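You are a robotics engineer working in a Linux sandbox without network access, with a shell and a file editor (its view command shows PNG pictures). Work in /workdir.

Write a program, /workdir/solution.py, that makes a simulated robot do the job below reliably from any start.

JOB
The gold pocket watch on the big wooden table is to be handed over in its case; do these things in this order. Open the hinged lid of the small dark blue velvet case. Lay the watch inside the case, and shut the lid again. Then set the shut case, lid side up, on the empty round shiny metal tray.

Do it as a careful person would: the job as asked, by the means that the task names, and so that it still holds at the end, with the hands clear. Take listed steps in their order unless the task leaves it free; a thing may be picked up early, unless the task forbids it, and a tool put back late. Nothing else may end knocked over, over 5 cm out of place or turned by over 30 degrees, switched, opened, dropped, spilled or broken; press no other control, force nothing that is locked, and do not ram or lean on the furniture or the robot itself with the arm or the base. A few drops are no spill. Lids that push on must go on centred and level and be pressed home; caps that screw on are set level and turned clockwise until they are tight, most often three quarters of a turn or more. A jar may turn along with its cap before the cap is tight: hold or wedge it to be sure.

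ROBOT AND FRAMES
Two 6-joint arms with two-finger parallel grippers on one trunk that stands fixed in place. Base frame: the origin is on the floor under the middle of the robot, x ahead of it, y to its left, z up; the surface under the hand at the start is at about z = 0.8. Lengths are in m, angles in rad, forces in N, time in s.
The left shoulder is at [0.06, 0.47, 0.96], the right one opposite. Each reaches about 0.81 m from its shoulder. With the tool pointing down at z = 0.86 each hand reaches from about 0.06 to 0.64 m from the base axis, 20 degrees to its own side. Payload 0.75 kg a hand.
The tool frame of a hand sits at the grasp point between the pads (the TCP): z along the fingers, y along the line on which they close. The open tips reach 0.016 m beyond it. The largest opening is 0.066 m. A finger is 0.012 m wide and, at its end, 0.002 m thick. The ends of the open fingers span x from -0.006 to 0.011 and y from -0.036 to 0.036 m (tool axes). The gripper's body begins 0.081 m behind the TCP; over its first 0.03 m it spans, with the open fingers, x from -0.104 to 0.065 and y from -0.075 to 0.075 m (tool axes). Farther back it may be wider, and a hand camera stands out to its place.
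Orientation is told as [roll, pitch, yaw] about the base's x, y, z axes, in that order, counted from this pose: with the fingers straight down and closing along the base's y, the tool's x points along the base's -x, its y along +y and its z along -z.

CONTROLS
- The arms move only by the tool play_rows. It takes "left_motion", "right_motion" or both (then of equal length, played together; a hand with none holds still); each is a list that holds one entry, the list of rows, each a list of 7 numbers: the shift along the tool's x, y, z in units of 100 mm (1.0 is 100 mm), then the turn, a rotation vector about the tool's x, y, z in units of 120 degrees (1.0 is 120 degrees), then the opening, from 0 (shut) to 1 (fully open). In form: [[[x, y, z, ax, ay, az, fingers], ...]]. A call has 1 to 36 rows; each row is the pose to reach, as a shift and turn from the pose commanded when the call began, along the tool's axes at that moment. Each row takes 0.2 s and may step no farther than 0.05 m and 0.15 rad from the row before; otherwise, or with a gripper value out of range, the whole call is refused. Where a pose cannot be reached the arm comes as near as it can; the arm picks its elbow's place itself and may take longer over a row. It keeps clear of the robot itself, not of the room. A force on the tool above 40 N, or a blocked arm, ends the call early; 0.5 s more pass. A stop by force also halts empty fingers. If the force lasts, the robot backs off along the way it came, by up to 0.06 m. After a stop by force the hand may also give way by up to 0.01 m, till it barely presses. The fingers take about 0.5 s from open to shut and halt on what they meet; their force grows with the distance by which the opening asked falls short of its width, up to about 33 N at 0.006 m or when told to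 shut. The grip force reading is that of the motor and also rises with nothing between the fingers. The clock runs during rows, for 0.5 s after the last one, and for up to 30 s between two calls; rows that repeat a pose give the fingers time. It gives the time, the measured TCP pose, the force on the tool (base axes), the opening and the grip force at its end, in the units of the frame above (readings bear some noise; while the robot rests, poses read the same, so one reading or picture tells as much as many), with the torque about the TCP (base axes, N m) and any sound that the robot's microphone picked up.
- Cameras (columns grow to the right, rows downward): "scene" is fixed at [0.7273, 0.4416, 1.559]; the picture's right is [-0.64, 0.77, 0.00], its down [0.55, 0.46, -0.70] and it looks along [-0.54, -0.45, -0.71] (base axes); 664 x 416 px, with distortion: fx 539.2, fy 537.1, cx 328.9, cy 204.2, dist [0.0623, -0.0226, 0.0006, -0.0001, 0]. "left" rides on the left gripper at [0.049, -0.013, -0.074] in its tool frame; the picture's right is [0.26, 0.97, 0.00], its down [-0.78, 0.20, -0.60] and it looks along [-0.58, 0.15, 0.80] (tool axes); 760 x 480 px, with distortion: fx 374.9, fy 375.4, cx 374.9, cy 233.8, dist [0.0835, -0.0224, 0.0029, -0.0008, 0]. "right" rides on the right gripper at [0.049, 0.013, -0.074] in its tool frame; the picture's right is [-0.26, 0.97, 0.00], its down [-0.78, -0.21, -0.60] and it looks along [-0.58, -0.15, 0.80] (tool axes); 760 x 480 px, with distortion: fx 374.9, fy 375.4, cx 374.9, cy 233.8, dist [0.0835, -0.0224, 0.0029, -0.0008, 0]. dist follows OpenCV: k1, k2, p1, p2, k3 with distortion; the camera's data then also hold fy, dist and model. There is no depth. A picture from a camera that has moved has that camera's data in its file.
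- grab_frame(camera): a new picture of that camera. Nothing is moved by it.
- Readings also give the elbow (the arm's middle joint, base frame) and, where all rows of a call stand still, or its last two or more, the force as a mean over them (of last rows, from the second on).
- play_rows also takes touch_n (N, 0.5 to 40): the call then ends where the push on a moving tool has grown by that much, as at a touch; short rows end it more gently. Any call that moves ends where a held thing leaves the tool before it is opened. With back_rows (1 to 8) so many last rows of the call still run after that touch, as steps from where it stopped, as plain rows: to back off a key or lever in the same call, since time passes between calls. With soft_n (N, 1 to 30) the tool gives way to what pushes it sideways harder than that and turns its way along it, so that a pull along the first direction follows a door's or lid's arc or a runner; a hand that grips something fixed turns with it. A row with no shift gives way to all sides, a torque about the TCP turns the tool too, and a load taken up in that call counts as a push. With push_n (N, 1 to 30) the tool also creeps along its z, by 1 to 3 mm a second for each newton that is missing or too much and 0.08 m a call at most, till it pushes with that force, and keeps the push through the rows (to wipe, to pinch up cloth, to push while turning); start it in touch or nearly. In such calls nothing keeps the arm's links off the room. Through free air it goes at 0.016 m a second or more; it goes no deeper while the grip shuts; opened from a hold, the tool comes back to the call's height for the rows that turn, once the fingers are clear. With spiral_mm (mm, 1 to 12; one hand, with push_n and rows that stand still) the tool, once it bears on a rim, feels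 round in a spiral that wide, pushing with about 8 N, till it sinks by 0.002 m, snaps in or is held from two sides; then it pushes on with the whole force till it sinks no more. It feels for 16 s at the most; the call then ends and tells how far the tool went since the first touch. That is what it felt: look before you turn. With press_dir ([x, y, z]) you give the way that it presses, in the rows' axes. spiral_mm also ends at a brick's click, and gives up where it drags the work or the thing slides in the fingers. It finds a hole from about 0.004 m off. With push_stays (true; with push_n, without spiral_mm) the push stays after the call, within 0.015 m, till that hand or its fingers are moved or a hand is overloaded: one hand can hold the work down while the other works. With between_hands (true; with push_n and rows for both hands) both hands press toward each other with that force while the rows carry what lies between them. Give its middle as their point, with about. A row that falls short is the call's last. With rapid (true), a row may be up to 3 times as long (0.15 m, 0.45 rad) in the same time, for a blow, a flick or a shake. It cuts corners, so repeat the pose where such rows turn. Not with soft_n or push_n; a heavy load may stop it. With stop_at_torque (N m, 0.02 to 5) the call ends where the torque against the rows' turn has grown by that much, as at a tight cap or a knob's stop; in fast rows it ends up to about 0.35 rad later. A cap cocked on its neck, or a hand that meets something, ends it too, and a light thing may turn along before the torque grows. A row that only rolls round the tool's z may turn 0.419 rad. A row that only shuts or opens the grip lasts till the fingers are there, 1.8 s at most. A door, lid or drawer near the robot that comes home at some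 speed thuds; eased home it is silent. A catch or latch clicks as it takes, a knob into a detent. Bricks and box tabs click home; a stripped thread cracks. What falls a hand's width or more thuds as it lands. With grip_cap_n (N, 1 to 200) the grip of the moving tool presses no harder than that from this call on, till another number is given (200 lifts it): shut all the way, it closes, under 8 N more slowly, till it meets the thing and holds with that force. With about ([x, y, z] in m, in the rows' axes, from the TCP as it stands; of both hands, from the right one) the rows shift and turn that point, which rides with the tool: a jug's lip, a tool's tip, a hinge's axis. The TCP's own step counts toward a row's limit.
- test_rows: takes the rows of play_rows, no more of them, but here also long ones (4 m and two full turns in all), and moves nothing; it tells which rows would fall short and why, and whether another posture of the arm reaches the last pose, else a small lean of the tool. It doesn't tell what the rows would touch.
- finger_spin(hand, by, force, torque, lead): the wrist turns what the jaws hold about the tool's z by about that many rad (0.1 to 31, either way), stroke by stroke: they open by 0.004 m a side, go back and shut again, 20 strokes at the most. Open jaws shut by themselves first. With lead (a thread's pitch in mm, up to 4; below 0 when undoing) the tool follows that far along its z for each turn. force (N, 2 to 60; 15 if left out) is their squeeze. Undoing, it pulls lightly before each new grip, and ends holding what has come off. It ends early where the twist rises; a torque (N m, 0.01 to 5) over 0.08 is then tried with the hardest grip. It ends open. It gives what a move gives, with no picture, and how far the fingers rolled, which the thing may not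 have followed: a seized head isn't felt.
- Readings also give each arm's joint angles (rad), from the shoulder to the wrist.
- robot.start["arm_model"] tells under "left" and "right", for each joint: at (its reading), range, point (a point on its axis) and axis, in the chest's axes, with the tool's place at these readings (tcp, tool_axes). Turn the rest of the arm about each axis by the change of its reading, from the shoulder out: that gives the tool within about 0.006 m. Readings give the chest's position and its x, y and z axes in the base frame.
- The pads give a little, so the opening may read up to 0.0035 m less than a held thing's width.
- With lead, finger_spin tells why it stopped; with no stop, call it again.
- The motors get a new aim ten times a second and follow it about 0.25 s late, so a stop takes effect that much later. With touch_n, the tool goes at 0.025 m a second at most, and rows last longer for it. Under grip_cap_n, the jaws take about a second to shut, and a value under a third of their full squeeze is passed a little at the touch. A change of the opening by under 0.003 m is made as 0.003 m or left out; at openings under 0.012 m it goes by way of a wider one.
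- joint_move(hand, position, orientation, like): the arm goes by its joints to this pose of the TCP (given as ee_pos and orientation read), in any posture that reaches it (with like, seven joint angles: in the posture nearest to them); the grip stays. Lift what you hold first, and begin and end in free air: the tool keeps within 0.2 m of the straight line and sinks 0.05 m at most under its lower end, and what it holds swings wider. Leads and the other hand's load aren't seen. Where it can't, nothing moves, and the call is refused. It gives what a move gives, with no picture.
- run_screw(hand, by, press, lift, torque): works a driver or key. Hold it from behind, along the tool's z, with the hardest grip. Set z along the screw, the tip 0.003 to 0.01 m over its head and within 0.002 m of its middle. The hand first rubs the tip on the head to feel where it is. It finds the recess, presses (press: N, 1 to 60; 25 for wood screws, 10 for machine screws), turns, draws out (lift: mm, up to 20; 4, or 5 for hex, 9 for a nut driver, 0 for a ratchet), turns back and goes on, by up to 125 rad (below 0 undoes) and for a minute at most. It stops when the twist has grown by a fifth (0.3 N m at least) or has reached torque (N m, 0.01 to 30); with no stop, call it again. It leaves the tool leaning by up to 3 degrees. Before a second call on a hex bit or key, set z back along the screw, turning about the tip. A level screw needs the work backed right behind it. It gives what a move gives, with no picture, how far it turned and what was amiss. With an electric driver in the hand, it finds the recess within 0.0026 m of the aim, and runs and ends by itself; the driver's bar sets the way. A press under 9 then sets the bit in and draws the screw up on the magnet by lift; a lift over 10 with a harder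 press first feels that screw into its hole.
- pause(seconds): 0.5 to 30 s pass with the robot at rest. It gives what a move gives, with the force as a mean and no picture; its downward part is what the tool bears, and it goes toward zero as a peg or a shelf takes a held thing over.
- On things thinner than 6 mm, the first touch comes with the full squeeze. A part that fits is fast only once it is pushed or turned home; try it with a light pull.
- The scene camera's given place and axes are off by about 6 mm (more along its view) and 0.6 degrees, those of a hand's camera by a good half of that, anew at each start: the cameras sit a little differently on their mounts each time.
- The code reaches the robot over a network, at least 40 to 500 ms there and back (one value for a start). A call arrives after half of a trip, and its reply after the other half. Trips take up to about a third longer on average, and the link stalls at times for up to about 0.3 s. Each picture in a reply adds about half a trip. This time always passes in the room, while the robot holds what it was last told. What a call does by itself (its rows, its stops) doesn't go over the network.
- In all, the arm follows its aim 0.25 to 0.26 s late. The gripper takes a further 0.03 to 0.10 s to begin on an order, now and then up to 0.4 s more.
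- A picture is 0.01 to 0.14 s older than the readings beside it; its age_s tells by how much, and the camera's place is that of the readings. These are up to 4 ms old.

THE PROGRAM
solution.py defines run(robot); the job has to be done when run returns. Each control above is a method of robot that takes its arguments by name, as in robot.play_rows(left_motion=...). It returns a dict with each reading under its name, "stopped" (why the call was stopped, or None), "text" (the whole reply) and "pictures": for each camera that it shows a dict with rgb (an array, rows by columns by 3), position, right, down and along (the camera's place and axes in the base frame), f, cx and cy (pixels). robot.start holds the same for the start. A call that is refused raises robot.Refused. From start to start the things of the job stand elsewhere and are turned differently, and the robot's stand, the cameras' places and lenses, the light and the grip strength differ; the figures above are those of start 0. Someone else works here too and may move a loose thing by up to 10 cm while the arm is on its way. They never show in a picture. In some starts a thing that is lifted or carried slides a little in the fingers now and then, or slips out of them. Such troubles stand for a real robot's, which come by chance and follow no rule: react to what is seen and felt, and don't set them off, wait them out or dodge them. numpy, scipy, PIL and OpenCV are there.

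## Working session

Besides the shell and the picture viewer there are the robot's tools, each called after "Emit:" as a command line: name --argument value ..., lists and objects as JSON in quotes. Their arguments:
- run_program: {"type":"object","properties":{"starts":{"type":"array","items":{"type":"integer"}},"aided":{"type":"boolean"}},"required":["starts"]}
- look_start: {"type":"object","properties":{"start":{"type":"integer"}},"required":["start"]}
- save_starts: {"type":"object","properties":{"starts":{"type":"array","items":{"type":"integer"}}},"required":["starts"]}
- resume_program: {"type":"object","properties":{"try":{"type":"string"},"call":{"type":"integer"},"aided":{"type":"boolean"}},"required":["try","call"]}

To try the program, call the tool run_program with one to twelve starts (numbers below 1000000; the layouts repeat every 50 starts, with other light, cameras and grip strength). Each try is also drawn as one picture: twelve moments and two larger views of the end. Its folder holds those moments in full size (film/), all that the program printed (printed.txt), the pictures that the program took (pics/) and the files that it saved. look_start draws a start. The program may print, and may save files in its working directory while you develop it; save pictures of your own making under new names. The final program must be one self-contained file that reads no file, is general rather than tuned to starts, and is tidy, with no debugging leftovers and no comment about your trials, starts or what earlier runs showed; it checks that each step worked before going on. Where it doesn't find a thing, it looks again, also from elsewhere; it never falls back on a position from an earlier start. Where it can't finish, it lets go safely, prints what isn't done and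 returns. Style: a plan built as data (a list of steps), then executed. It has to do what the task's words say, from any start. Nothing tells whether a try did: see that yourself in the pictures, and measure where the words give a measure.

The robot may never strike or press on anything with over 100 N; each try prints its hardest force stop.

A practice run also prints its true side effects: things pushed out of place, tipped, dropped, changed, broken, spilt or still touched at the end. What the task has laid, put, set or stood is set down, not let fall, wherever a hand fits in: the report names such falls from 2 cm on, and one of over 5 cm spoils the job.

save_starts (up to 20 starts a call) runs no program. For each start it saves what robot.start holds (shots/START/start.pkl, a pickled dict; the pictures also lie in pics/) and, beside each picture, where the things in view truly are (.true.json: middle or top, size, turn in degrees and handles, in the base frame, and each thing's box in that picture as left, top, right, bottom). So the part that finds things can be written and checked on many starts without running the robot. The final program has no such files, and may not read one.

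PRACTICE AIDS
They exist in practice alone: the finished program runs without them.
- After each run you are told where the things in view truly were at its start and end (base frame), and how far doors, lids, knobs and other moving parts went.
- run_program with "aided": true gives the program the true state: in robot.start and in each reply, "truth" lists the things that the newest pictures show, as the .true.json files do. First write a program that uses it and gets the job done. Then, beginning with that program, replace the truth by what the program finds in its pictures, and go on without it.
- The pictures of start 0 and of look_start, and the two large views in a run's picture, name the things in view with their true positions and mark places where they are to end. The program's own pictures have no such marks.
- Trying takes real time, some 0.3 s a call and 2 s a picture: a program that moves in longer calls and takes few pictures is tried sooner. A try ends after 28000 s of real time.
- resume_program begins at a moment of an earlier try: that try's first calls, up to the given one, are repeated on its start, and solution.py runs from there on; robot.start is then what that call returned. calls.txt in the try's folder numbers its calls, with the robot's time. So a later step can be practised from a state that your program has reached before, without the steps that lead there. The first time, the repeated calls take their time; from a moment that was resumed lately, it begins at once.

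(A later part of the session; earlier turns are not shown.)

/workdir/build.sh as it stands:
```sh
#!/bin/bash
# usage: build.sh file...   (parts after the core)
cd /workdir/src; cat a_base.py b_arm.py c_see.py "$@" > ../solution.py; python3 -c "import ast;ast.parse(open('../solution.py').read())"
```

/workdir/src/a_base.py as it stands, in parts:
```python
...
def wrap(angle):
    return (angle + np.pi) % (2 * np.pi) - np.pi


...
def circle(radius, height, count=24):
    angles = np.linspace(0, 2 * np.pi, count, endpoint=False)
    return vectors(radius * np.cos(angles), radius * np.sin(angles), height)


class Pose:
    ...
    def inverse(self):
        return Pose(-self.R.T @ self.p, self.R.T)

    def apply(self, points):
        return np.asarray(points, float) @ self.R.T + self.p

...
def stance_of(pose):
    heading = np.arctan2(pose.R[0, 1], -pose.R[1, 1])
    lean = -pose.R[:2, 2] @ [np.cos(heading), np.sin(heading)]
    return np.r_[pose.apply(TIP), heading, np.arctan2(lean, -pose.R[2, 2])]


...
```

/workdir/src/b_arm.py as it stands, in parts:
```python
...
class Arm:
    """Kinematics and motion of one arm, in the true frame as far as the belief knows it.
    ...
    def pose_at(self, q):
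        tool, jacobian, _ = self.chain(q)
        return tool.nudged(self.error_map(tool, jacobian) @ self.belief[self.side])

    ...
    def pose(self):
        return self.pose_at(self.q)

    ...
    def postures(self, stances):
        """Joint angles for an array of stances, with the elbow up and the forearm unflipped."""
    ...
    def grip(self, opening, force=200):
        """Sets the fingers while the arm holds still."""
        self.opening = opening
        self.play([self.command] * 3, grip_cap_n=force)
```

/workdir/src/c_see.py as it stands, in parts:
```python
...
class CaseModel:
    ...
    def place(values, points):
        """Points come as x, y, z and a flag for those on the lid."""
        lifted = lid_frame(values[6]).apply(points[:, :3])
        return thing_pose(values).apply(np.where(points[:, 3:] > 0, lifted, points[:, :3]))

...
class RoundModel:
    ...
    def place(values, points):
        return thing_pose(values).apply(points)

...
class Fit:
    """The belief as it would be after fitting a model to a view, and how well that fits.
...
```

```bash
cd /workdir && cat src/e_job.py
```

```text
# ---------------------------------------------------------------- the job

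Hold = namedtuple("Hold", "load arm grasp width")

PARKED = np.array([0.0, -0.45, 2.0, 0.0, 1.57, 0.0])
# Spreads of a thing's position, tilts, yaw and lid angle.
FLAT = [0.02, 0.02, 0.0003, 0.002, 0.002, 0.3, 0.15]
ASKEW = [0.02, 0.02, 0.008, 0.2, 0.2, 0.3, 0.15]
IN_HAND = [0.003, 0.003, 0.003, 0.1, 0.1, 0.1]
UNTOUCHED = [0.0004, 0.0004, 0.0, 0.0, 0.0, 0.005, 0.0]
TOUCHED = [0.004, 0.004, 0.0, 0.0, 0.0, 0.06, 0.08]


class Job:
    def __init__(self, robot):
        self.robot = robot
        self.belief = Belief()
        self.belief.assume("case", np.zeros(7), [1.0] * 6 + [0.001])
        self.arms = [Arm(robot, side, self.belief) for side in ("right", "left")]
        self.found, self.faced = set(), set()
        self.table = Table(self.belief, self.found)
        self.planner = Planner(self.belief, self.arms, self.table)
        self.held = None
        self.setbacks = 0
        self.chance = np.random.default_rng(0)

    # -- looking

    def view(self, arm=None, picture=None):
        """A picture from the arm's hand, or else of the scene, with the arms blanked out."""
        camera = arm.side if arm else "scene"
        view = View(picture or self.robot.grab_frame(camera=camera)["pictures"][camera], arm)
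        for other in self.arms if arm is None else ():
            for body in arm_bodies(other):
                view.hide(view.pixels(self.belief, body), 6)
        return view

    def spread_at(self, name, values):
        """A thing lies flat on the table, unless it is on or against another."""
        touching = any(norm(values[:2] - self.belief[other][:2]) < RADII[name] + RADII[other] - 0.02
                       for other in self.found - {name})
        return ASKEW if touching else FLAT

    def search(self, name, view):
        """The best fit anywhere in a view, or None."""
        model, fits = MODELS[name], []
        guesses = model.guesses(view, self.belief)
        for spread in (None, ASKEW):
            for values in guesses:
                belief = self.belief.copy()
                belief.assume(name, values, spread or self.spread_at(name, values))
                fit = Fit(belief, view, model, 0.018)
                if fit.share > (0.62 if name == "tray" else 0.7) and fit.seen > 0.4 and fit.strain < 6:
                    fits.append(fit)
            if fits:
                return max(fits, key=lambda fit: fit.share) if name == "case" else fits[0]
        return None

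    def look(self, name, view):
        """Updates the belief of a thing. True if it is seen, False if it is gone, None if it is out of view."""
        model, fit, missed = MODELS[name], None, None
        if self.held and self.held.load.name != name:
            self.follow_load()
            for body in MODELS[self.held.load.name].bodies(self.belief[self.held.load.name]):
                view.hide(view.pixels(self.belief, body), 6)
        prior = self.belief.copy()
        prior.loosen(name, UNTOUCHED)
        if name in self.found:
            fit = Fit(prior, view, model, 0.01)
            missed = False if fit.seen > 0.3 else None
        if not (fit and fit.seen > 0.2 and fit.share > 0.65 and fit.strain < 5):
            anew = self.search(name, view)
            if anew is None:
                return missed
            start = anew.belief.copy()
            if name == "case" and abs(wrap(start[name][5] - prior[name][5])) > np.pi / 2 and abs(start.lid) < 0.1:
                start.mean[start.index[name][5]] += np.pi
            start.mean[start.index[name][5]] = prior[name][5] + wrap(start[name][5] - prior[name][5])
            fit = Fit(prior, view, model, 0.003, start) if name in self.found else None
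            if not (fit and fit.share > 0.9 * anew.share and fit.strain < 5):
                fit = anew
                self.faced.discard(name)
        self.belief.adopt(fit.belief)
        self.found.add(name)
        yaw = model.facing(view, self.belief)
        if yaw is not None:
            self.belief.mean[self.belief.index[name][5]] = yaw
            self.faced.add(name)
        return True

    def vantages(self, name):
        """Arms and stances from which to look for a thing, the likeliest first."""
        spots = [self.belief[name][:2]] if name in self.found else []
        for spot in spots + [(0.38, -0.25), (0.38, -0.05), (0.38, 0.2), (0.52, -0.2), (0.52, 0.1), (0.28, 0.0)]:
            for arm in sorted(self.arms, key=lambda arm: norm(arm.shoulder[:2] - spot))[:1]:
                for turned in (0.0, 1.2):
                    heading = np.arctan2(*(arm.shoulder[:2] - spot)[::-1]) + turned
                    yield arm, arm.within_reach(backed([*spot, TABLE, heading, 0.15], 0.17))

    def find(self, name):
        """Looks for a thing in the scene's picture, then with the arms away, then from the hands."""
        if self.look(name, self.view()):
            return
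        idle = [arm for arm in self.arms if not (self.held and self.held.arm is arm)]
        for arm in idle:
            self.park(arm)
        if self.look(name, self.view()):
            return
        for arm, stance in self.vantages(name) if not self.held else ():
            if np.isfinite(arm.strain(stance)):
                self.travel(arm, stance)
                if self.look(name, self.view(arm)):
                    return
        raise Setback(f"the {name} is not to be seen")

    def take_stock(self, *names):
        """Makes sure of where these things are, and of what else is on the table."""
        view = self.view()
        seen = {name: self.look(name, view) for name in sorted(MODELS) if not (self.held and self.held.load.name == name)}
        self.table.survey(view)
        for name in names:
            if seen.get(name) is False or name not in self.found:
                self.find(name)

    def keep_in_sight(self, name, arm, goal, closely):
        """Looks from the hand, or else from the scene, and tells of a thing that has been moved."""
        before = goal()
        seen = self.look(name, self.view(arm))
        if not seen and not closely:
            seen = self.look(name, self.view())
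        if seen is False or (closely and not seen):
            raise Setback(f"the {name} does not show where it was")
        change = before.twist_to(goal())
        if norm(change[:3]) > 0.04 or norm(change[3:]) > 0.35:
            raise Setback(f"the {name} is not as it was")

    # -- moving the empty hands

    def rise(self, arm):
        """Draws the hand back along its fingers, and up."""
        stance = arm.stance
        if stance[2] < CRUISE - 0.02:
            clear = arm.within_reach(backed(stance, np.clip(TABLE + 0.05 - stance[2], 0.0, 0.05)))
            high = arm.within_reach(np.r_[clear[:2], CRUISE, clear[3], 0.5 * clear[4]])
            arm.follow(line(arm.pose, stance_pose(clear)) + line(stance_pose(clear), stance_pose(high)), 0.12)

    def glide(self, arm, posture):
        """Goes by the joints, high over the table."""
        self.rise(arm)
        share = np.linspace(0, 1, 16)[:, None]
        path = arm.q + share * (posture - arm.q)
        while True:
            heights = [arm.pose_at(q).apply(TIP)[2] for q in path]
            if min(heights) > min(heights[0], heights[-1], CRUISE) - 0.003:
                return arm.run(path[1:], 0.3)
            path[:, 1:2] -= 0.03 * np.sin(np.pi * share)

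    def park(self, arm):
        if np.abs(arm.q - PARKED).max() > 0.1:
            self.glide(arm, PARKED)

    def travel(self, arm, stance):
        for other in self.arms:
            if other is not arm:
                self.park(other)
        self.glide(arm, arm.postures(stance))

    def hover(self, arm, goal):
        """Goes to where the fingers point at a goal from high above it."""
        stance, options = stance_of(goal), []
        height = max(CRUISE - stance[2], 0.06)
        for kept in (1.0, 0.5, 0.0):
            lean = kept * stance[4]
            wanted = backed(np.r_[stance[:4], lean], height / np.cos(lean))
            able = arm.within_reach(wanted)
            options.append((arm.strain(able) + 50 * norm(able - wanted) - 0.5 * kept, able))
        cost, stance = min(options, key=lambda option: option[0])
        if not np.isfinite(cost):
            raise Setback(f"the {arm.side} arm cannot get over its goal")
        self.travel(arm, stance)

    def close_in(self, arm, name, goal, stages, opening):
        """Brings the open fingers to a goal on a thing, in stages, with a look before each."""
        if norm(arm.pose.p - goal().p) > stages[0] + 0.01:
            self.hover(arm, goal())
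            self.keep_in_sight(name, arm, goal, False)
            arm.opening = opening
            arm.slide(stance_pose(arm.within_reach(stance_of(goal().backed(stages[0])))))
            self.keep_in_sight(name, arm, goal, True)
        for distance, tries, within in ((stages[1], 4, 0.0012), (0.0, 2, 0.002)):
            for _ in range(tries):
                arm.slide(goal().backed(distance), 0.06)
                self.keep_in_sight(name, arm, goal, True)
                miss = goal().backed(distance).local(arm.pose.p)
                if norm(miss * [0.6, 1.0, 0.3 if distance else 1.0]) < within:
                    break

    # -- carrying

    def follow_load(self):
        self.belief.assume(self.held.load.name, pose_values(self.held.arm.pose @ self.held.grasp), IN_HAND)

    def check_hold(self):
        """Makes sure that the load is still held, and measures how it sits. Gives the hand's view."""
        load, arm, grasp, width = self.held
        if abs(arm.width - width) > 0.004:
            raise Setback(f"the {load.name} has left the fingers")
        self.follow_load()
        view, model = self.view(arm), MODELS[load.name]
        for leeway in (0.005, 0.018):
            fit = Fit(self.belief, view, model, leeway)
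            if fit.share > 0.65 and fit.seen > 0.2:
                values = fit.belief[load.name]
                yaw = model.facing(view, fit.belief) if load is WATCH else None
                values[5] = values[5] if yaw is None else yaw
                tool = view.camera(fit.belief) @ view.mount.inverse()
                self.held = self.held._replace(grasp=tool.inverse() @ thing_pose(values))
                self.follow_load()
                return view
        raise Setback(f"the {load.name} does not show between the fingers")

    def pick(self, load, arm, grip):
        def goal():
            return self.belief.pose(load.name) @ stance_pose(grip)

        self.close_in(arm, load.name, goal, np.array(load.stages) / np.cos(grip[4]), load.opening)
        arm.grip(0.0, load.force)
        if not -0.0055 < arm.width - load.width < 0.002:
            self.belief.loosen(load.name, TOUCHED)
            raise Setback(f"the fingers did not take the {load.name} as they should")
        self.held = Hold(load, arm, arm.pose.inverse() @ self.belief.pose(load.name), arm.width)
        self.check_hold()

    def lift(self):
        """Raises the load to where it is carried."""
        arm, name = self.held.arm, self.held.load.name
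        self.follow_load()
        lowest = min(body[:, 2].min() for body in MODELS[name].bodies(self.belief[name]))
        if lowest < CARRY - 0.008:
            arm.slide(stance_pose(arm.within_reach(raised(arm.stance, CARRY - lowest))), 0.05, free=False)
        self.check_hold()

    def carry(self, place, holder):
        """Takes the load to above a place, which may be on another thing; looks at that on the way."""
        load, arm, grasp, _ = self.held
        for other in self.arms:
            if other is not arm:
                self.park(other)
        end = stance_of(place_pose(np.r_[place[:2], CARRY, place[3]]) @ grasp.inverse())
        underside = grasp.apply(np.r_[circle(0.03, 0.0, 8), BOW[None] * 1.2] if load is WATCH else CaseModel.BASE[:300:15])
        path = self.planner.route(arm, arm.stance, arm.within_reach(end), np.r_[hand_points(load.width), underside], load.name)
        far = np.count_nonzero(np.maximum.accumulate(norm(path[::-1, :2] - end[:2], axis=1)) > 0.09)
        if holder and far > 3:
            arm.follow([stance_pose(stance) for stance in path[1:far]], 0.12)
            self.keep_in_sight(holder, arm, lambda: self.belief.pose(holder), False)
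            path = path[far - 1:]
        arm.follow([stance_pose(stance) for stance in path[1:]], 0.1)

    def set_down(self, place, holder):
        """Lowers the load onto a place, looking at it and at what takes it, and lets go."""
        load, arm = self.held.load, self.held.arm

        def frame():
            return self.belief.pose(holder) if holder else Pose(np.zeros(3), np.eye(3))

        within_holder = frame().inverse() @ place_pose(place)

        def goal():
            return frame() @ within_holder @ self.held.grasp.inverse()

        snug = holder == "case"
        for height in (0.02, 0.02, 0.02, 0.02, 0.013) if snug else (0.015,):
            self.check_hold()
            if holder:
                self.keep_in_sight(holder, arm, frame, snug)
            miss = goal().raised(height).p - arm.pose.p
            if norm(miss * [1.0, 1.0, 0.3]) > 0.0009:
                arm.slide(goal().raised(height), 0.05)
        self.check_hold()
        if snug:
            self.keep_in_sight(holder, arm, frame, snug)
        arm.slide(goal().raised(-0.0015), 0.03, free=False)
        for _ in range(3):
            self.check_hold()
            if snug:
                self.belief.loosen(holder, TOUCHED[:6] + [0.0])
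                self.keep_in_sight(holder, arm, frame, snug)
            if arm.pose.p[2] - goal().p[2] < 0.0015:
                break
            arm.slide(goal().raised(-0.002), 0.03, free=False)
        self.let_go()

    def let_go(self):
        load, arm = self.held.load, self.held.arm
        self.follow_load()
        values = self.belief[load.name][:6]
        spread = self.spread_at(load.name, values)
        if spread is FLAT:
            values[2:5] = TABLE, 0.0, 0.0
        self.belief.assume(load.name, values, [0.004, 0.004, *spread[2:5], 0.1])
        self.held = None
        arm.grip(min(load.width + 0.007, FULL_OPENING))
        arm.slide(stance_pose(arm.within_reach(backed(arm.stance, 0.045))), 0.05, free=False)
        self.look(load.name, self.view(arm))

    def choose_move(self, load, goal, relay=True):
        if self.held:
            self.follow_load()
            starts = [(self.held.arm, stance_of(self.held.grasp.inverse())[None], np.zeros(1))]
        else:
            source = self.belief.place(load.name)[None]
            starts = [(arm, load.grips, self.planner.holding_costs(arm, load, source, load.grips)[0]
                       + 0.3 * self.setbacks * self.chance.random(len(load.grips))) for arm in self.arms]
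        return self.planner.best_move(load, goal, starts, relay)

    def bring(self, load, goal, holder=None, relay=True):
        """Takes a thing to a goal, by way of places on the table where one grip cannot do it."""
        for _ in range(3):
            if not self.held:
                move = self.choose_move(load, goal, relay)
                if move.arm is None:
                    raise Setback(f"the {load.name} is out of reach")
                self.pick(load, move.arm, move.grip)
            self.lift()
            if holder:
                self.look(holder, self.view())
            move = self.choose_move(load, goal, relay)
            if move.arm is None:
                raise Setback(f"there is no place for the {load.name}")
            self.carry(move.place, holder if move.final else None)
            self.set_down(move.place, holder if move.final else None)
            if move.final:
                return
            self.rise(move.arm)
        raise Setback(f"the {load.name} has not got to its place")

    # -- the lid

    def lid_costs(self, place):
        return [self.planner.working_costs(arm, place[None], LID_STANCES)[0] for arm in self.arms]

    def find_tab(self):
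        """Looks at a long side of the shut case, to learn which of them has the tab."""
        options = []
        for flip in (0.0, np.pi):
            for lean in (0.25, 0.45):
                stance = placed(self.belief.place("case") + [0, 0, 0, flip], backed([0.03, 0.0, 0.02, 0.0, lean], 0.1))
                options += [(arm.strain(stance) - lean + self.setbacks * self.chance.random(), arm, stance)
                            for arm in self.arms]
        for cost, arm, stance in sorted(options, key=lambda option: option[0]):
            if "case" not in self.faced and np.isfinite(cost):
                self.travel(arm, stance)
                self.look("case", self.view(arm))

    def swing_lid(self, target):
        """Pinches the tab and takes the lid round, in strokes with a fresh grip for each."""
        costs = self.lid_costs(self.belief.place("case"))
        if not np.isfinite(min(costs)):
            raise Setback("the lid is out of reach")
        arm = self.arms[int(np.argmin(costs))]
        for strokes in range(int(abs(target - self.belief.lid) / LID_STROKE) + 1, 0, -1):
            end = self.belief.lid + (target - self.belief.lid) / strokes
            pinch = tab_pinch(min(self.belief.lid, end))
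            self.close_in(arm, "case", lambda: self.belief.pose("case") @ lid_frame(self.belief.lid) @ pinch,
                          (0.055, 0.022), TAB_OPENING)
            arm.grip(0.0, 10)
            if abs(arm.width - 2 * TAB_HALF[1]) > 0.0035:
                self.belief.loosen("case", TOUCHED)
                raise Setback("the fingers did not take the tab")
            for attempt in range(3):
                self.belief.loosen("case", TOUCHED)
                if not self.look("case", self.view(arm)):
                    raise Setback("the case does not show as it should")
                case, angle = self.belief.pose("case"), self.belief.lid
                if attempt == 2 or (attempt and (strokes > 1 or abs(max(end, 0.0) - angle) < 0.025)):
                    break
                hold = (case @ lid_frame(angle)).inverse() @ arm.pose
                self.belief.mean[self.belief.index["case"][6]] = max(end, 0.0)
                arm.follow([case @ lid_frame(step) @ hold for step in np.linspace(angle, end, 9)[1:]], 0.05, free=False)
            arm.grip(TAB_OPENING)
            arm.slide(arm.pose.backed(0.025), 0.06, free=False)
            self.belief.loosen("case", TOUCHED)
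            self.look("case", self.view(arm))

    # -- the steps and their checks

    def find_things(self):
        for arm in self.arms:
            self.view(arm, self.robot.start["pictures"][arm.side])
            arm.swing(arm.command)
        self.take_stock()
        for arm in self.arms:
            self.park(arm)
        self.take_stock(*MODELS)

    def things_are_found(self):
        return self.found == set(MODELS)

    def open_lid(self):
        if not self.held:
            self.take_stock("case")
            self.find_tab()
        if self.held or self.belief.lid < 0.1:
            here = np.inf if self.held else self.planner.bench_costs(self.belief.place("case")[None])[0]
            if here > Planner.RELAY and here > Planner.RELAY + self.choose_move(CASE, self.planner.to_bench, False).cost:
                self.bring(CASE, self.planner.to_bench, relay=False)
        self.swing_lid(LID_OPEN)

    def lid_is_open(self):
        return self.belief.lid > LID_OPEN - 0.12

    def lay_watch(self):
        if not self.held:
            for arm in self.arms:
                self.rise(arm)
            self.take_stock("case", "watch")
            if not self.lid_is_open():
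                self.swing_lid(LID_OPEN)
        self.bring(WATCH, self.planner.into_case, "case")

    def watch_is_inside(self):
        arm = min(self.arms, key=lambda arm: norm(arm.pose.p - self.belief["case"][:3]))
        arm.slide(self.belief.pose("case") @ stance_pose([0.005, 0.0, 0.065, 0.0, 0.1]))
        view = self.view(arm)
        self.belief.loosen("case", TOUCHED)
        if not (self.look("case", view) and self.look("watch", view)):
            return False
        watch = self.belief.pose("case").inverse() @ self.belief.pose("watch")
        return np.all(np.abs(watch.p - CASE_FLOOR * UP) < [0.005, 0.02, 0.003]) and watch.tilt < 0.12

    def shut_lid(self):
        self.found.discard("watch")
        self.swing_lid(-0.03)

    def lid_is_shut(self):
        return self.belief.lid < 0.03

    def deliver_case(self):
        self.belief.mean[self.belief.index["case"][6]] = 0.0
        if not self.held:
            for arm in self.arms:
                self.rise(arm)
            self.take_stock("case", "tray")
        self.bring(CASE, self.planner.to_tray, "tray")

    def case_is_on_tray(self):
        case = self.belief.pose("tray").inverse() @ self.belief.pose("case")
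        return norm(case.p[:2]) < 0.03 and case.tilt < 0.1

    def recover(self):
        """After a setback: notes a load that is lost, and draws the empty hands away."""
        self.setbacks += 1
        if self.held and abs(self.held.arm.width - self.held.width) > 0.004:
            self.follow_load()
            self.held = None
        for arm in self.arms:
            if not (self.held and self.held.arm is arm):
                if arm.opening < arm.width + 0.002 and arm.width < 0.06:
                    arm.grip(min(arm.width + 0.012, FULL_OPENING))
                self.rise(arm)


Step = namedtuple("Step", "name act check")

PLAN = [
    Step("find the case, the watch and the tray", Job.find_things, Job.things_are_found),
    Step("open the lid", Job.open_lid, Job.lid_is_open),
    Step("lay the watch in the case", Job.lay_watch, Job.watch_is_inside),
    Step("shut the lid", Job.shut_lid, Job.lid_is_shut),
    Step("set the case on the tray", Job.deliver_case, Job.case_is_on_tray),
]


def run(robot):
    job = Job(robot)
    for step in PLAN:
        job.setbacks = 0
        for _ in range(4):
            try:
                step.act(job)
                if step.check(job):
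                    break
                raise Setback("the check failed")
            except Setback as setback:
                print(f"{step.name}: {setback}")
                job.recover()
        else:
            print("Not done:", step.name)
            break
    for arm in job.arms:
        job.park(arm)
```

```bash
cd /workdir && cat lg.py mont.py; ls shots/0 shots/0/pics runs/007 runs/007/*; python3 -c "
import json;d=json.load(open('shots/0/pics/000_scene.true.json'));print(json.dumps(d)[:2500])"
```

```text
import pickle,sys,numpy as np
s,log=pickle.load(open(sys.argv[1]+'/log.pkl','rb'))
a,b=int(sys.argv[2]),int(sys.argv[3]);h=sys.argv[4] if len(sys.argv)>4 else 'right'
for i,(n,k,r) in enumerate(log):
    if not a<=i+1<=b: continue
    T={t['name']:t for t in r.get('truth') or []}
    c=T.get('velvet jewel case');w=T.get('pocket watch');l=T.get('jewel case lid')
    print(i+1,n[:4],r.get('t',''),r.get(h+'_ee_pos',''),r.get(h+'_grip_width',''),r.get(h+'_contact_force',''),c and (c['centre'],c['yaw'],c['tilt']),l and l['now'],w and (w['centre'],w['yaw'],w['tilt']))
import cv2,sys,numpy as np
def mont(files,out,cols=3,scale=1.0,labels=None):
    ims=[]
    for i,f in enumerate(files):
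        im=cv2.imread(f) if isinstance(f,str) else f
        im=cv2.resize(im,None,fx=scale,fy=scale,interpolation=cv2.INTER_AREA if scale<1 else cv2.INTER_CUBIC)
        if labels: cv2.putText(im,str(labels[i]),(5,20),cv2.FONT_HERSHEY_SIMPLEX,0.6,(0,255,255),2)
        ims.append(im)
    h=max(i.shape[0] for i in ims); w=max(i.shape[1] for i in ims)
    rows=(len(ims)+cols-1)//cols
    M=np.zeros((h*rows,w*cols,3),np.uint8)
    for i,im in enumerate(ims):
        M[(i//cols)*h:(i//cols)*h+im.shape[0],(i%cols)*w:(i%cols)*w+im.shape[1]]=im
    cv2.imwrite(out,M)
if __name__=='__main__':
    mont(sys.argv[4:],sys.argv[1],int(sys.argv[2]),float(sys.argv[3]),[f.split('/')[-1][:-4] for f in sys.argv[4:]])
shots/0:
pics
start.pkl

shots/0/pics:
000_left.json
000_left.png
000_left.true.json
000_right.json
000_right.png
000_right.true.json
000_scene.json
000_scene.png
000_scene.true.json
{"time_s": 0.0, "things": [{"name": "jewel case lid", "centre": [0.387, -0.225, 0.829], "handles": [[0.421, -0.227, 0.824]], "moves": "turns", "axis": [-0.07, -1.0, 0.0], "pivot": [0.357, -0.223, 0.822], "now": -0.0, "shut_open": [0.0, 100.0], "box": [143, 189, 198, 231]}, {"name": "pocket watch", "centre": [0.274, 0.072, 0.806], "size": [0.048, 0.048, 0.012], "yaw": -106.0, "tilt": 0, "foot_top_z": [0.8, 0.812], "box": [315, 249, 348, 273]}, {"name": "jewel case inside", "top": [0.387, -0.225, 0.806], "size": [0.076, 0.046], "yaw": 86.0}, {"name": "velvet jewel case", "centre": [0.387, -0.225, 0.811], "size": [0.09, 0.06, 0.022], "yaw": 86.0, "tilt": 0, "foot_top_z": [0.8, 0.822], "box": [144, 208, 201, 240]}, {"name": "tarnished salver", "centre": [0.353, 0.26, 0.808], "size": [0.19, 0.185, 0.015], "yaw": -49.0, "tilt": 0, "foot_top_z": [0.8, 0.815], "box": [335, 300, 463, 418]}, {"name": "walnut",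 "centre": [0.594, 0.041, 0.82], "size": [0.036, 0.031, 0.029], "yaw": -45.0, "tilt": 0, "foot_top_z": [0.805, 0.835], "box": [161, 369, 189, 393]}, {"name": "walnut", "centre": [0.594, -0.001, 0.82], "size": [0.036, 0.031, 0.029], "yaw": 50.0, "tilt": 0, "foot_top_z": [0.805, 0.835], "box": [145, 351, 169, 376]}, {"name": "napkin ring", "centre": [0.32, -0.35, 0.813], "size": [0.044, 0.044, 0.025], "yaw": 90.0, "tilt": 0, "foot_top_z": [0.8, 0.825], "box": [147, 156, 172, 180]}, {"name": "juice glass", "centre": [0.6, 0.18, 0.843], "size": [0.072, 0.07, 0.085], "yaw": 90.0, "tilt": 0, "foot_top_z": [0.8, 0.885], "box": [211, 400, 261, 418]}, {"name": "walnut", "centre": [0.63, 0.062, 0.82], "size": [0.036, 0.031, 0.029], "yaw": -78.0, "tilt": 0, "foot_top_z": [0.805, 0.835], "box": [150, 397, 177, 419]}, {"name": "walnut", "centre": [0.63, -0.022, 0.82], "size": [0.036, 0.031, 0.029], "yaw": 102.0, "tilt": 0, "foot_top_z": [0.805, 0.835], "box": [113, 361, 140, 385]}, {"name": "nut dish", "centre": [0.63, 0.02, 0.81], "size": [0.156, 0.152, 0.02], "yaw": 90.0, "tilt": 0, "foot_top_z": [0.8, 0.821], "box": [85, 341, 202, 420]}, {"name": "walnut", "centre": [0.666, 0.041, 0.82], "size": [0.036, 0.031, 0.029], "yaw": -130.0, "tilt": 0, "foot_top_z": [0.805, 0.835], "box": [120, 406, 145, 419]}, {"name": "leather coaster", "centre": [0.575, -0.16, 0.803], "size": [0.088, 0.088, 0.006], "yaw": 90.0, "tilt": 0, "foot_top_z": [0.8, 0.806], "box": [77, 280, 136, 327]}, {"name": "walnut", "centre": [0.666, -0.001, 0.82], "size": [0.036, 0.031, 0.029], "yaw": 135.0, "tils: cannot access 'runs/007': No such file or directory
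ls: cannot access 'runs/007/*': No such file or directory
```

View /workdir/v/b.png

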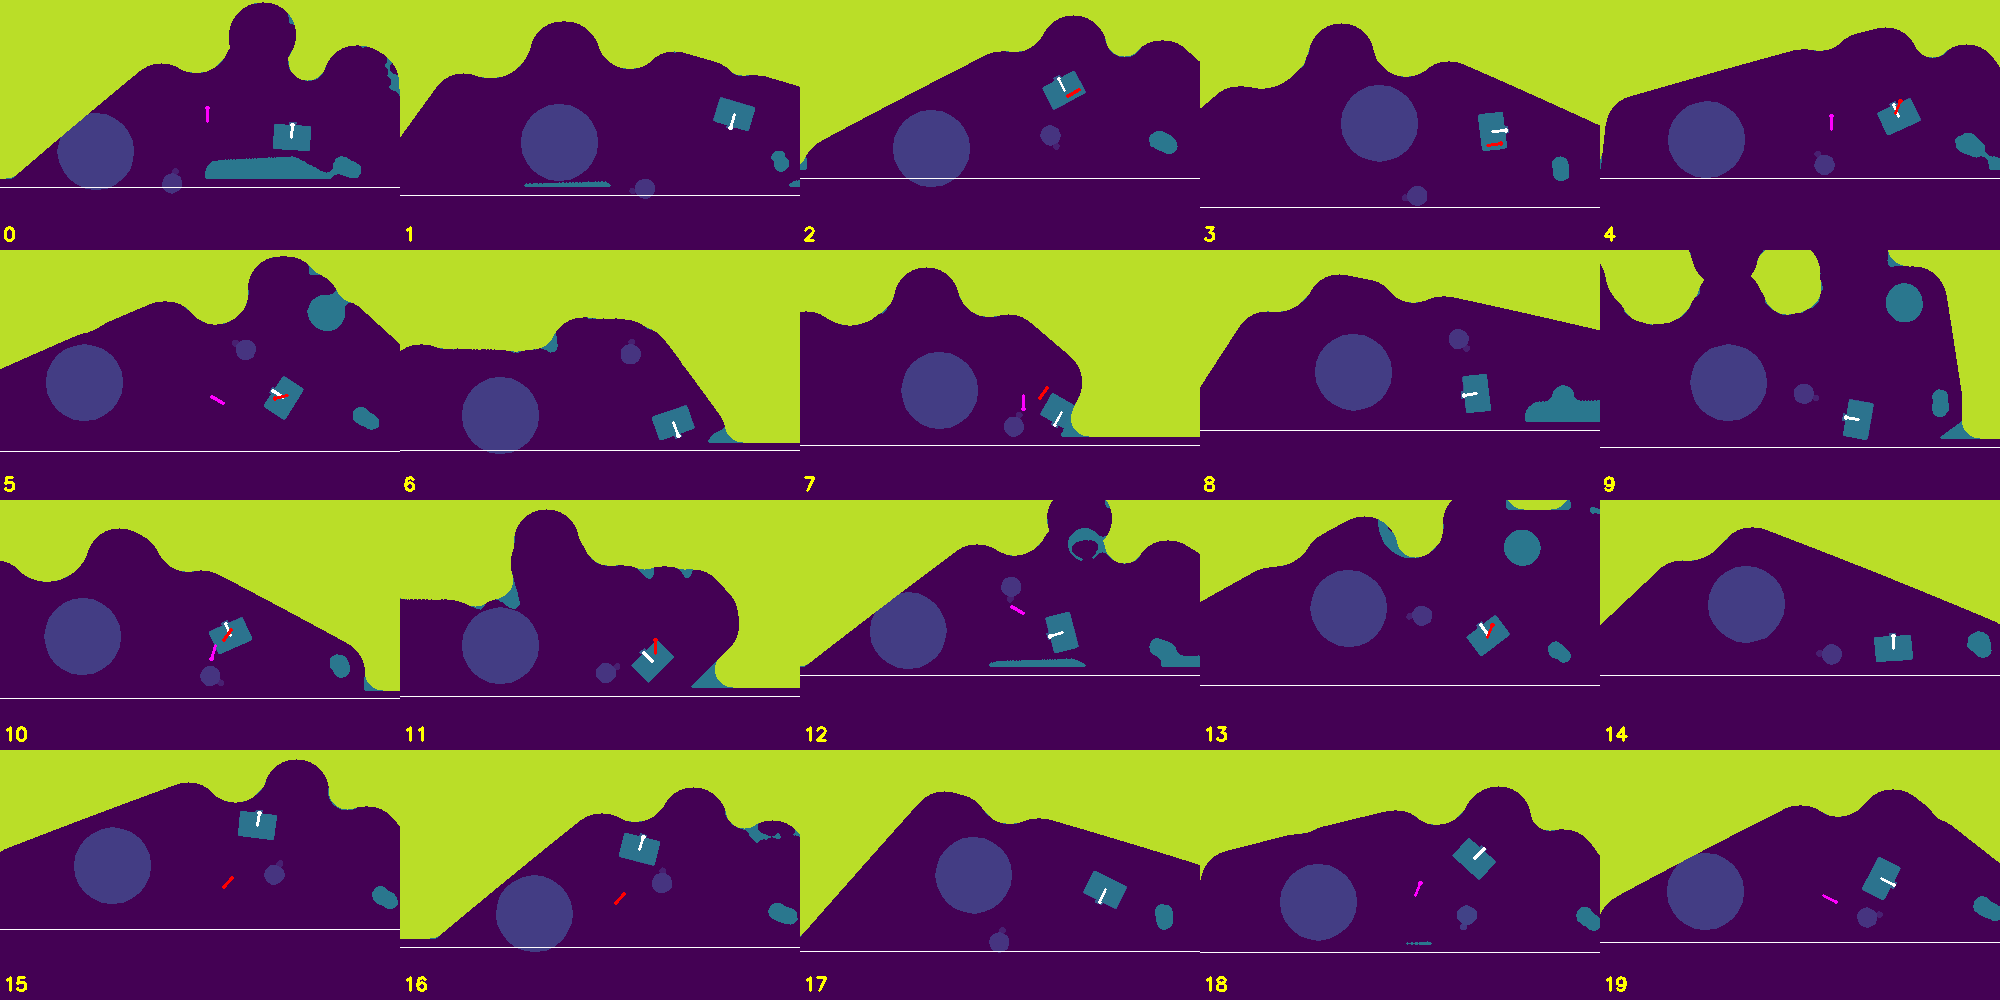

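```bash
cd /workdir && ls runs runs/008* runs/008*/* | head -60; cat > src/z_dev.py <<'EOF'


# ---- DEV
import pickle as _pk, time as _tm, traceback as _tb
np.set_printoptions(precision=1,suppress=True,linewidth=200)
_T=open('trace.txt','w')
def say(*a): print(*a,file=_T,flush=True)
def TR(r,n):
    for t in r.get('truth') or []:
        if t['name']==n: return t
class Spy:
    def __init__(s,robot):
        s.r=robot; s.start=robot.start; s.Refused=robot.Refused; s.log=[]; s.last=robot.start; s.n=0; s.truth=robot.start; s.known={}
    def __getattr__(s,name):
        def f(**k):
            r=getattr(s.r,name)(**k); s.n+=1
            if 't' in r: s.last=r
            s.truth=r
            for t in r.get('truth') or []: s.known[t['name']]=t
            q={a:b for a,b in r.items() if a not in('text','pictures')}
            if r.get('pictures'):
                q['pictures']={c:{**p,'rgb':cv2.imencode('.png',p['rgb'])[1]} for c,p in r['pictures'].items()}
            s.log.append((name,k,q))
            snd=[l for l in r['text'].split('\n') if 'sound' in l or 'heard' in l]
            if r.get('stopped') or snd: say('  !!',s.n,r.get('stopped'),snd)
            return r
        return f
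    def save(s): _pk.dump((s.start,s.log),open('log.pkl','wb'))
NAMES={'case':('velvet jewel case',-90),'watch':('pocket watch',90),'tray':('tarnished salver',0)}
def mm(v): return '['+' '.join(f'{1000*x:.1f}' for x in v)+']'
def dg(v): return '['+' '.join(f'{np.degrees(x):.1f}' for x in np.atleast_1d(v))+']'
def vs(job,name):
    v=job.belief[name]; s=f'{name} {mm(v[:3])} tilt{dg(v[3:5])} yaw{dg(wrap(v[5]))}'+(f' lid{dg(v[6])}' if name=='case' else '')
    t=TR(job.robot.truth,NAMES[name][0])
    if t:
        c=job.belief.pose(name).apply([0,0,{'case':.011,'watch':.006,'tray':.008}[name]])
        s+=f" ERR{mm(c-t['centre'])}"+(f" {dg(wrap(v[5]-np.radians(t['yaw']+NAMES[name][1])))}" if name!='tray' else '')+f" ttilt {t['tilt']}"
        l=TR(job.robot.truth,'jewel case lid')
        if name=='case' and l: s+=f" tlid {l['now']}"
    return s
def draw(view,fit,tag):
    im=cv2.cvtColor(view.image.astype('u1'),cv2.COLOR_RGB2BGR)
    if fit is not None and hasattr(fit,'pixels'):
        for p,g in zip(fit.pixels,fit.good): cv2.circle(im,tuple(np.int32(p*16)),14,(0,255,0) if g else (0,0,255),-1,cv2.LINE_AA,4)
    cs,_=cv2.findContours(view.hidden,cv2.RETR_LIST,cv2.CHAIN_APPROX_SIMPLE);cv2.drawContours(im,cs,-1,(255,128,0),1)
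    cv2.imwrite(f'd{tag}.jpg',im)
_fits=[];_depth=[0]
_fi=Fit.__init__
def _fit(s,*a,**k): _fi(s,*a,**k); _fits.append(s)
Fit.__init__=_fit
def _head(job): return f"{job.robot.n:3d} {job.robot.last['t']:5.0f} "+' '*_depth[0]
def _fs(): return ' '.join(f'{f.share:.2f}/{f.seen:.2f}/{f.strain:.1f}' for f in _fits[:5])
def _wrap(name):
    old=getattr(Job,name)
    def new(job,*a,**k):
        if name in('look','check_hold'):
            _fits.clear(); r='X'; view=a[1] if name=='look' else None
            nm=a[0] if name=='look' else job.held.load.name
            try:
                r=old(job,*a,**k); return r
            finally:
                view=view or job._view
                ex=''
                if name=='check_hold' and job.held: g=job.held.grasp.inverse(); st=stance_of(g); ex=f' grip{mm(st[:3])}{dg(st[3:])} w{1000*job.held.arm.width:.1f}'
                say(_head(job)+f"{name[:5]} {view.block} {r if name=='look' else ''} {_fs()} {vs(job,nm)}{ex}")
                draw(view,max(_fits,key=lambda f:f.share) if _fits else None,f'{job.robot.n:03d}_{view.block}_{nm}')
        if name=='view':
            job._view=old(job,*a,**k); return job._view
        if name=='choose_move':
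            t=_tm.time(); m=old(job,*a,**k)
            say(_head(job)+f"move {a[0].name} cost {m.cost:.1f} "+(f"{m.arm.side} grip{mm(m.grip[:3])}{dg(m.grip[3:])} to{mm(m.place[:3])}{dg(m.place[3])} final {m.final}" if m.arm else '')+f' ({_tm.time()-t:.1f}s)')
            return m
        say(_head(job)+name+' '+' '.join(x.side if isinstance(x,Arm) else x if isinstance(x,str) else x.name if isinstance(x,Load) else '' for x in a))
        _depth[0]+=1
        try: return old(job,*a,**k)
        finally: _depth[0]-=1
    setattr(Job,name,new)
for _n in 'view look check_hold choose_move find close_in pick lift carry set_down let_go swing_lid find_tab recover hover'.split(): _wrap(_n)
_run0=Arm.run
def _arun(arm,postures,speed,free=True):
    try: _run0(arm,postures,speed,free)
    finally:
        r=arm.robot; g=arm.pose_at(postures[-1]); e=g.inverse()@arm.pose; st=arm.stance
        say(f"{r.n:3d} {r.last['t']:5.0f} "+' '*_depth[0]+f"> {arm.side} {mm(st[:3])}{dg(st[3:])} miss{mm(arm.pose.p-g.p)} q{mm(arm.q-postures[-1])} F{np.array(r.last[arm.side+'_contact_force'])}")
Arm.run=_arun
_grip0=Arm.grip
def _agrip(arm,*a,**k):
    _grip0(arm,*a,**k); r=arm.robot
    say(f"{r.n:3d} {r.last['t']:5.0f} "+' '*_depth[0]+f"grip {a} -> {1000*arm.width:.1f} f {r.last[arm.side+'_finger_force']}")
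Arm.grip=_agrip
_print=print
def print(*a,**k):
    _print(*a,**k)
    if 'file' not in k: _print('##',*a,file=_T,flush=True)
_main=run
def run(robot):
    spy=Spy(robot); t=_tm.time()
    try: _main(spy)
    except Exception: print(_tb.format_exc()[-900:])
    finally: spy.save()
    print(f"calls {spy.n} t {spy.last['t']:.0f} real {_tm.time()-t:.0f}")
EOF
./build.sh d_plan.py e_job.py z_dev.py
```

```text
runs/008_start19/band.pkl
runs/008_start19/calls.txt
runs/008_start19/film.png
runs/008_start19/printed.txt
runs/008_start19/solution.py
runs/008_start2/band.pkl
runs/008_start2/calls.txt
runs/008_start2/film.png
runs/008_start2/printed.txt
runs/008_start2/solution.py

runs:
003_start0
004_start0
004_start3
005_start0
005_start12
005_start4
006_start0
007_start19
007_start24
008_start19
008_start2

runs/008_start19:
band.pkl
calls.txt
film
film.png
pics
printed.txt
solution.py

runs/008_start19/film:
00_0s.png
01_13s.png
02_30s.png
03_41s.png
04_60s.png
05_76s.png
06_91s.png
07_107s.png
08_122s.png
09_132s.png
10_148s.png
11_158s.png

runs/008_start19/pics:
000_left.json
000_left.png
000_right.json
000_right.png
000_scene.json
000_scene.png

runs/008_start2:
band.pkl
calls.txt
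film
film.png
```

Emit:
run_program --starts '[1]' --aided true

```text
start 1: the program ran to its end; ended at 197 s after 161 calls; force stops 0; side effects: pocket watch is still touched; picture: runs/009_start1/film.png
truly, at the start (base frame, m): jewel case lid middle [0.433, -0.337, 0.829], turned to -0.0 degrees (shut 0.0, open 100.0); pocket watch middle [0.246, -0.112, 0.806], turned 11.0 degrees; jewel case inside top [0.433, -0.337, 0.806], turned -107.0 degrees; velvet jewel case middle [0.433, -0.337, 0.811], turned -107.0 degrees; tarnished salver middle [0.362, 0.102, 0.808], turned 120.0 degrees; napkin ring middle [0.32, -0.45, 0.813], turned 90.0 degrees; walnut middle [0.594, -0.059, 0.82], turned -45.0 degrees; leather coaster middle [0.575, -0.46, 0.803], turned 90.0 degrees; walnut middle [0.594, -0.101, 0.82], turned 50.0 degrees; juice glass middle [0.6, 0.08, 0.843], turned 90.0 degrees; lighter trigger middle [0.565, -0.642, 0.823], slid to -0.0 (shut 0.0, open 0.005); candle lighter middle [0.565, -0.67, 0.81], turned -90.0 degrees; leather coaster middle [0.575, -0.36, 0.803], turned 90.0 degrees; walnut middle [0.63, -0.038, 0.82], turned -78.0 degrees; nut dish middle [0.63, -0.08, 0.81], turned 90.0 degrees; walnut middle [0.63, -0.122, 0.82], turned 102.0 degrees
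truly, at the end (base frame, m): jewel case lid middle [0.481, -0.343, 0.852], turned to 97.6 degrees (shut 0.0, open 100.0); pocket watch middle [0.282, -0.47, 1.051], turned 32.0 degrees; jewel case inside top [0.442, -0.332, 0.806], turned -105.0 degrees; velvet jewel case middle [0.442, -0.332, 0.811], turned -105.0 degrees; tarnished salver middle [0.362, 0.102, 0.808], turned 120.0 degrees; napkin ring middle [0.32, -0.45, 0.813], turned 90.0 degrees; leather coaster middle [0.575, -0.46, 0.803], turned 90.0 degrees; leather coaster middle [0.575, -0.36, 0.803], turned 90.0 degrees; lighter trigger middle [0.565, -0.642, 0.823], slid to -0.0 (shut 0.0, open 0.005); candle lighter middle [0.565, -0.67, 0.81], turned -90.0 degrees; orange half middle [0.596, 0.28, 0.826], turned 90.0 degrees; leather coaster middle [0.575, -0.26, 0.803], turned 90.0 degrees
truly, parts that move: jewel case lid turns from 0 (shut) to 100 (open) degrees: -0 at the start, -0 to 97.6 on the way, 97.6 at the end; lighter trigger slides from 0 (shut) to 5 (open) mm: -0 at the start, -0 to -0 on the way, -0 at the end
lay the watch in the case: the check failed
lay the watch in the case: the check failed
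lay the watch in the case: the case does not show where it was
lay the watch in the case: the case does not show where it was
Not done: lay the watch in the case
calls 161 t 197 real 525
```

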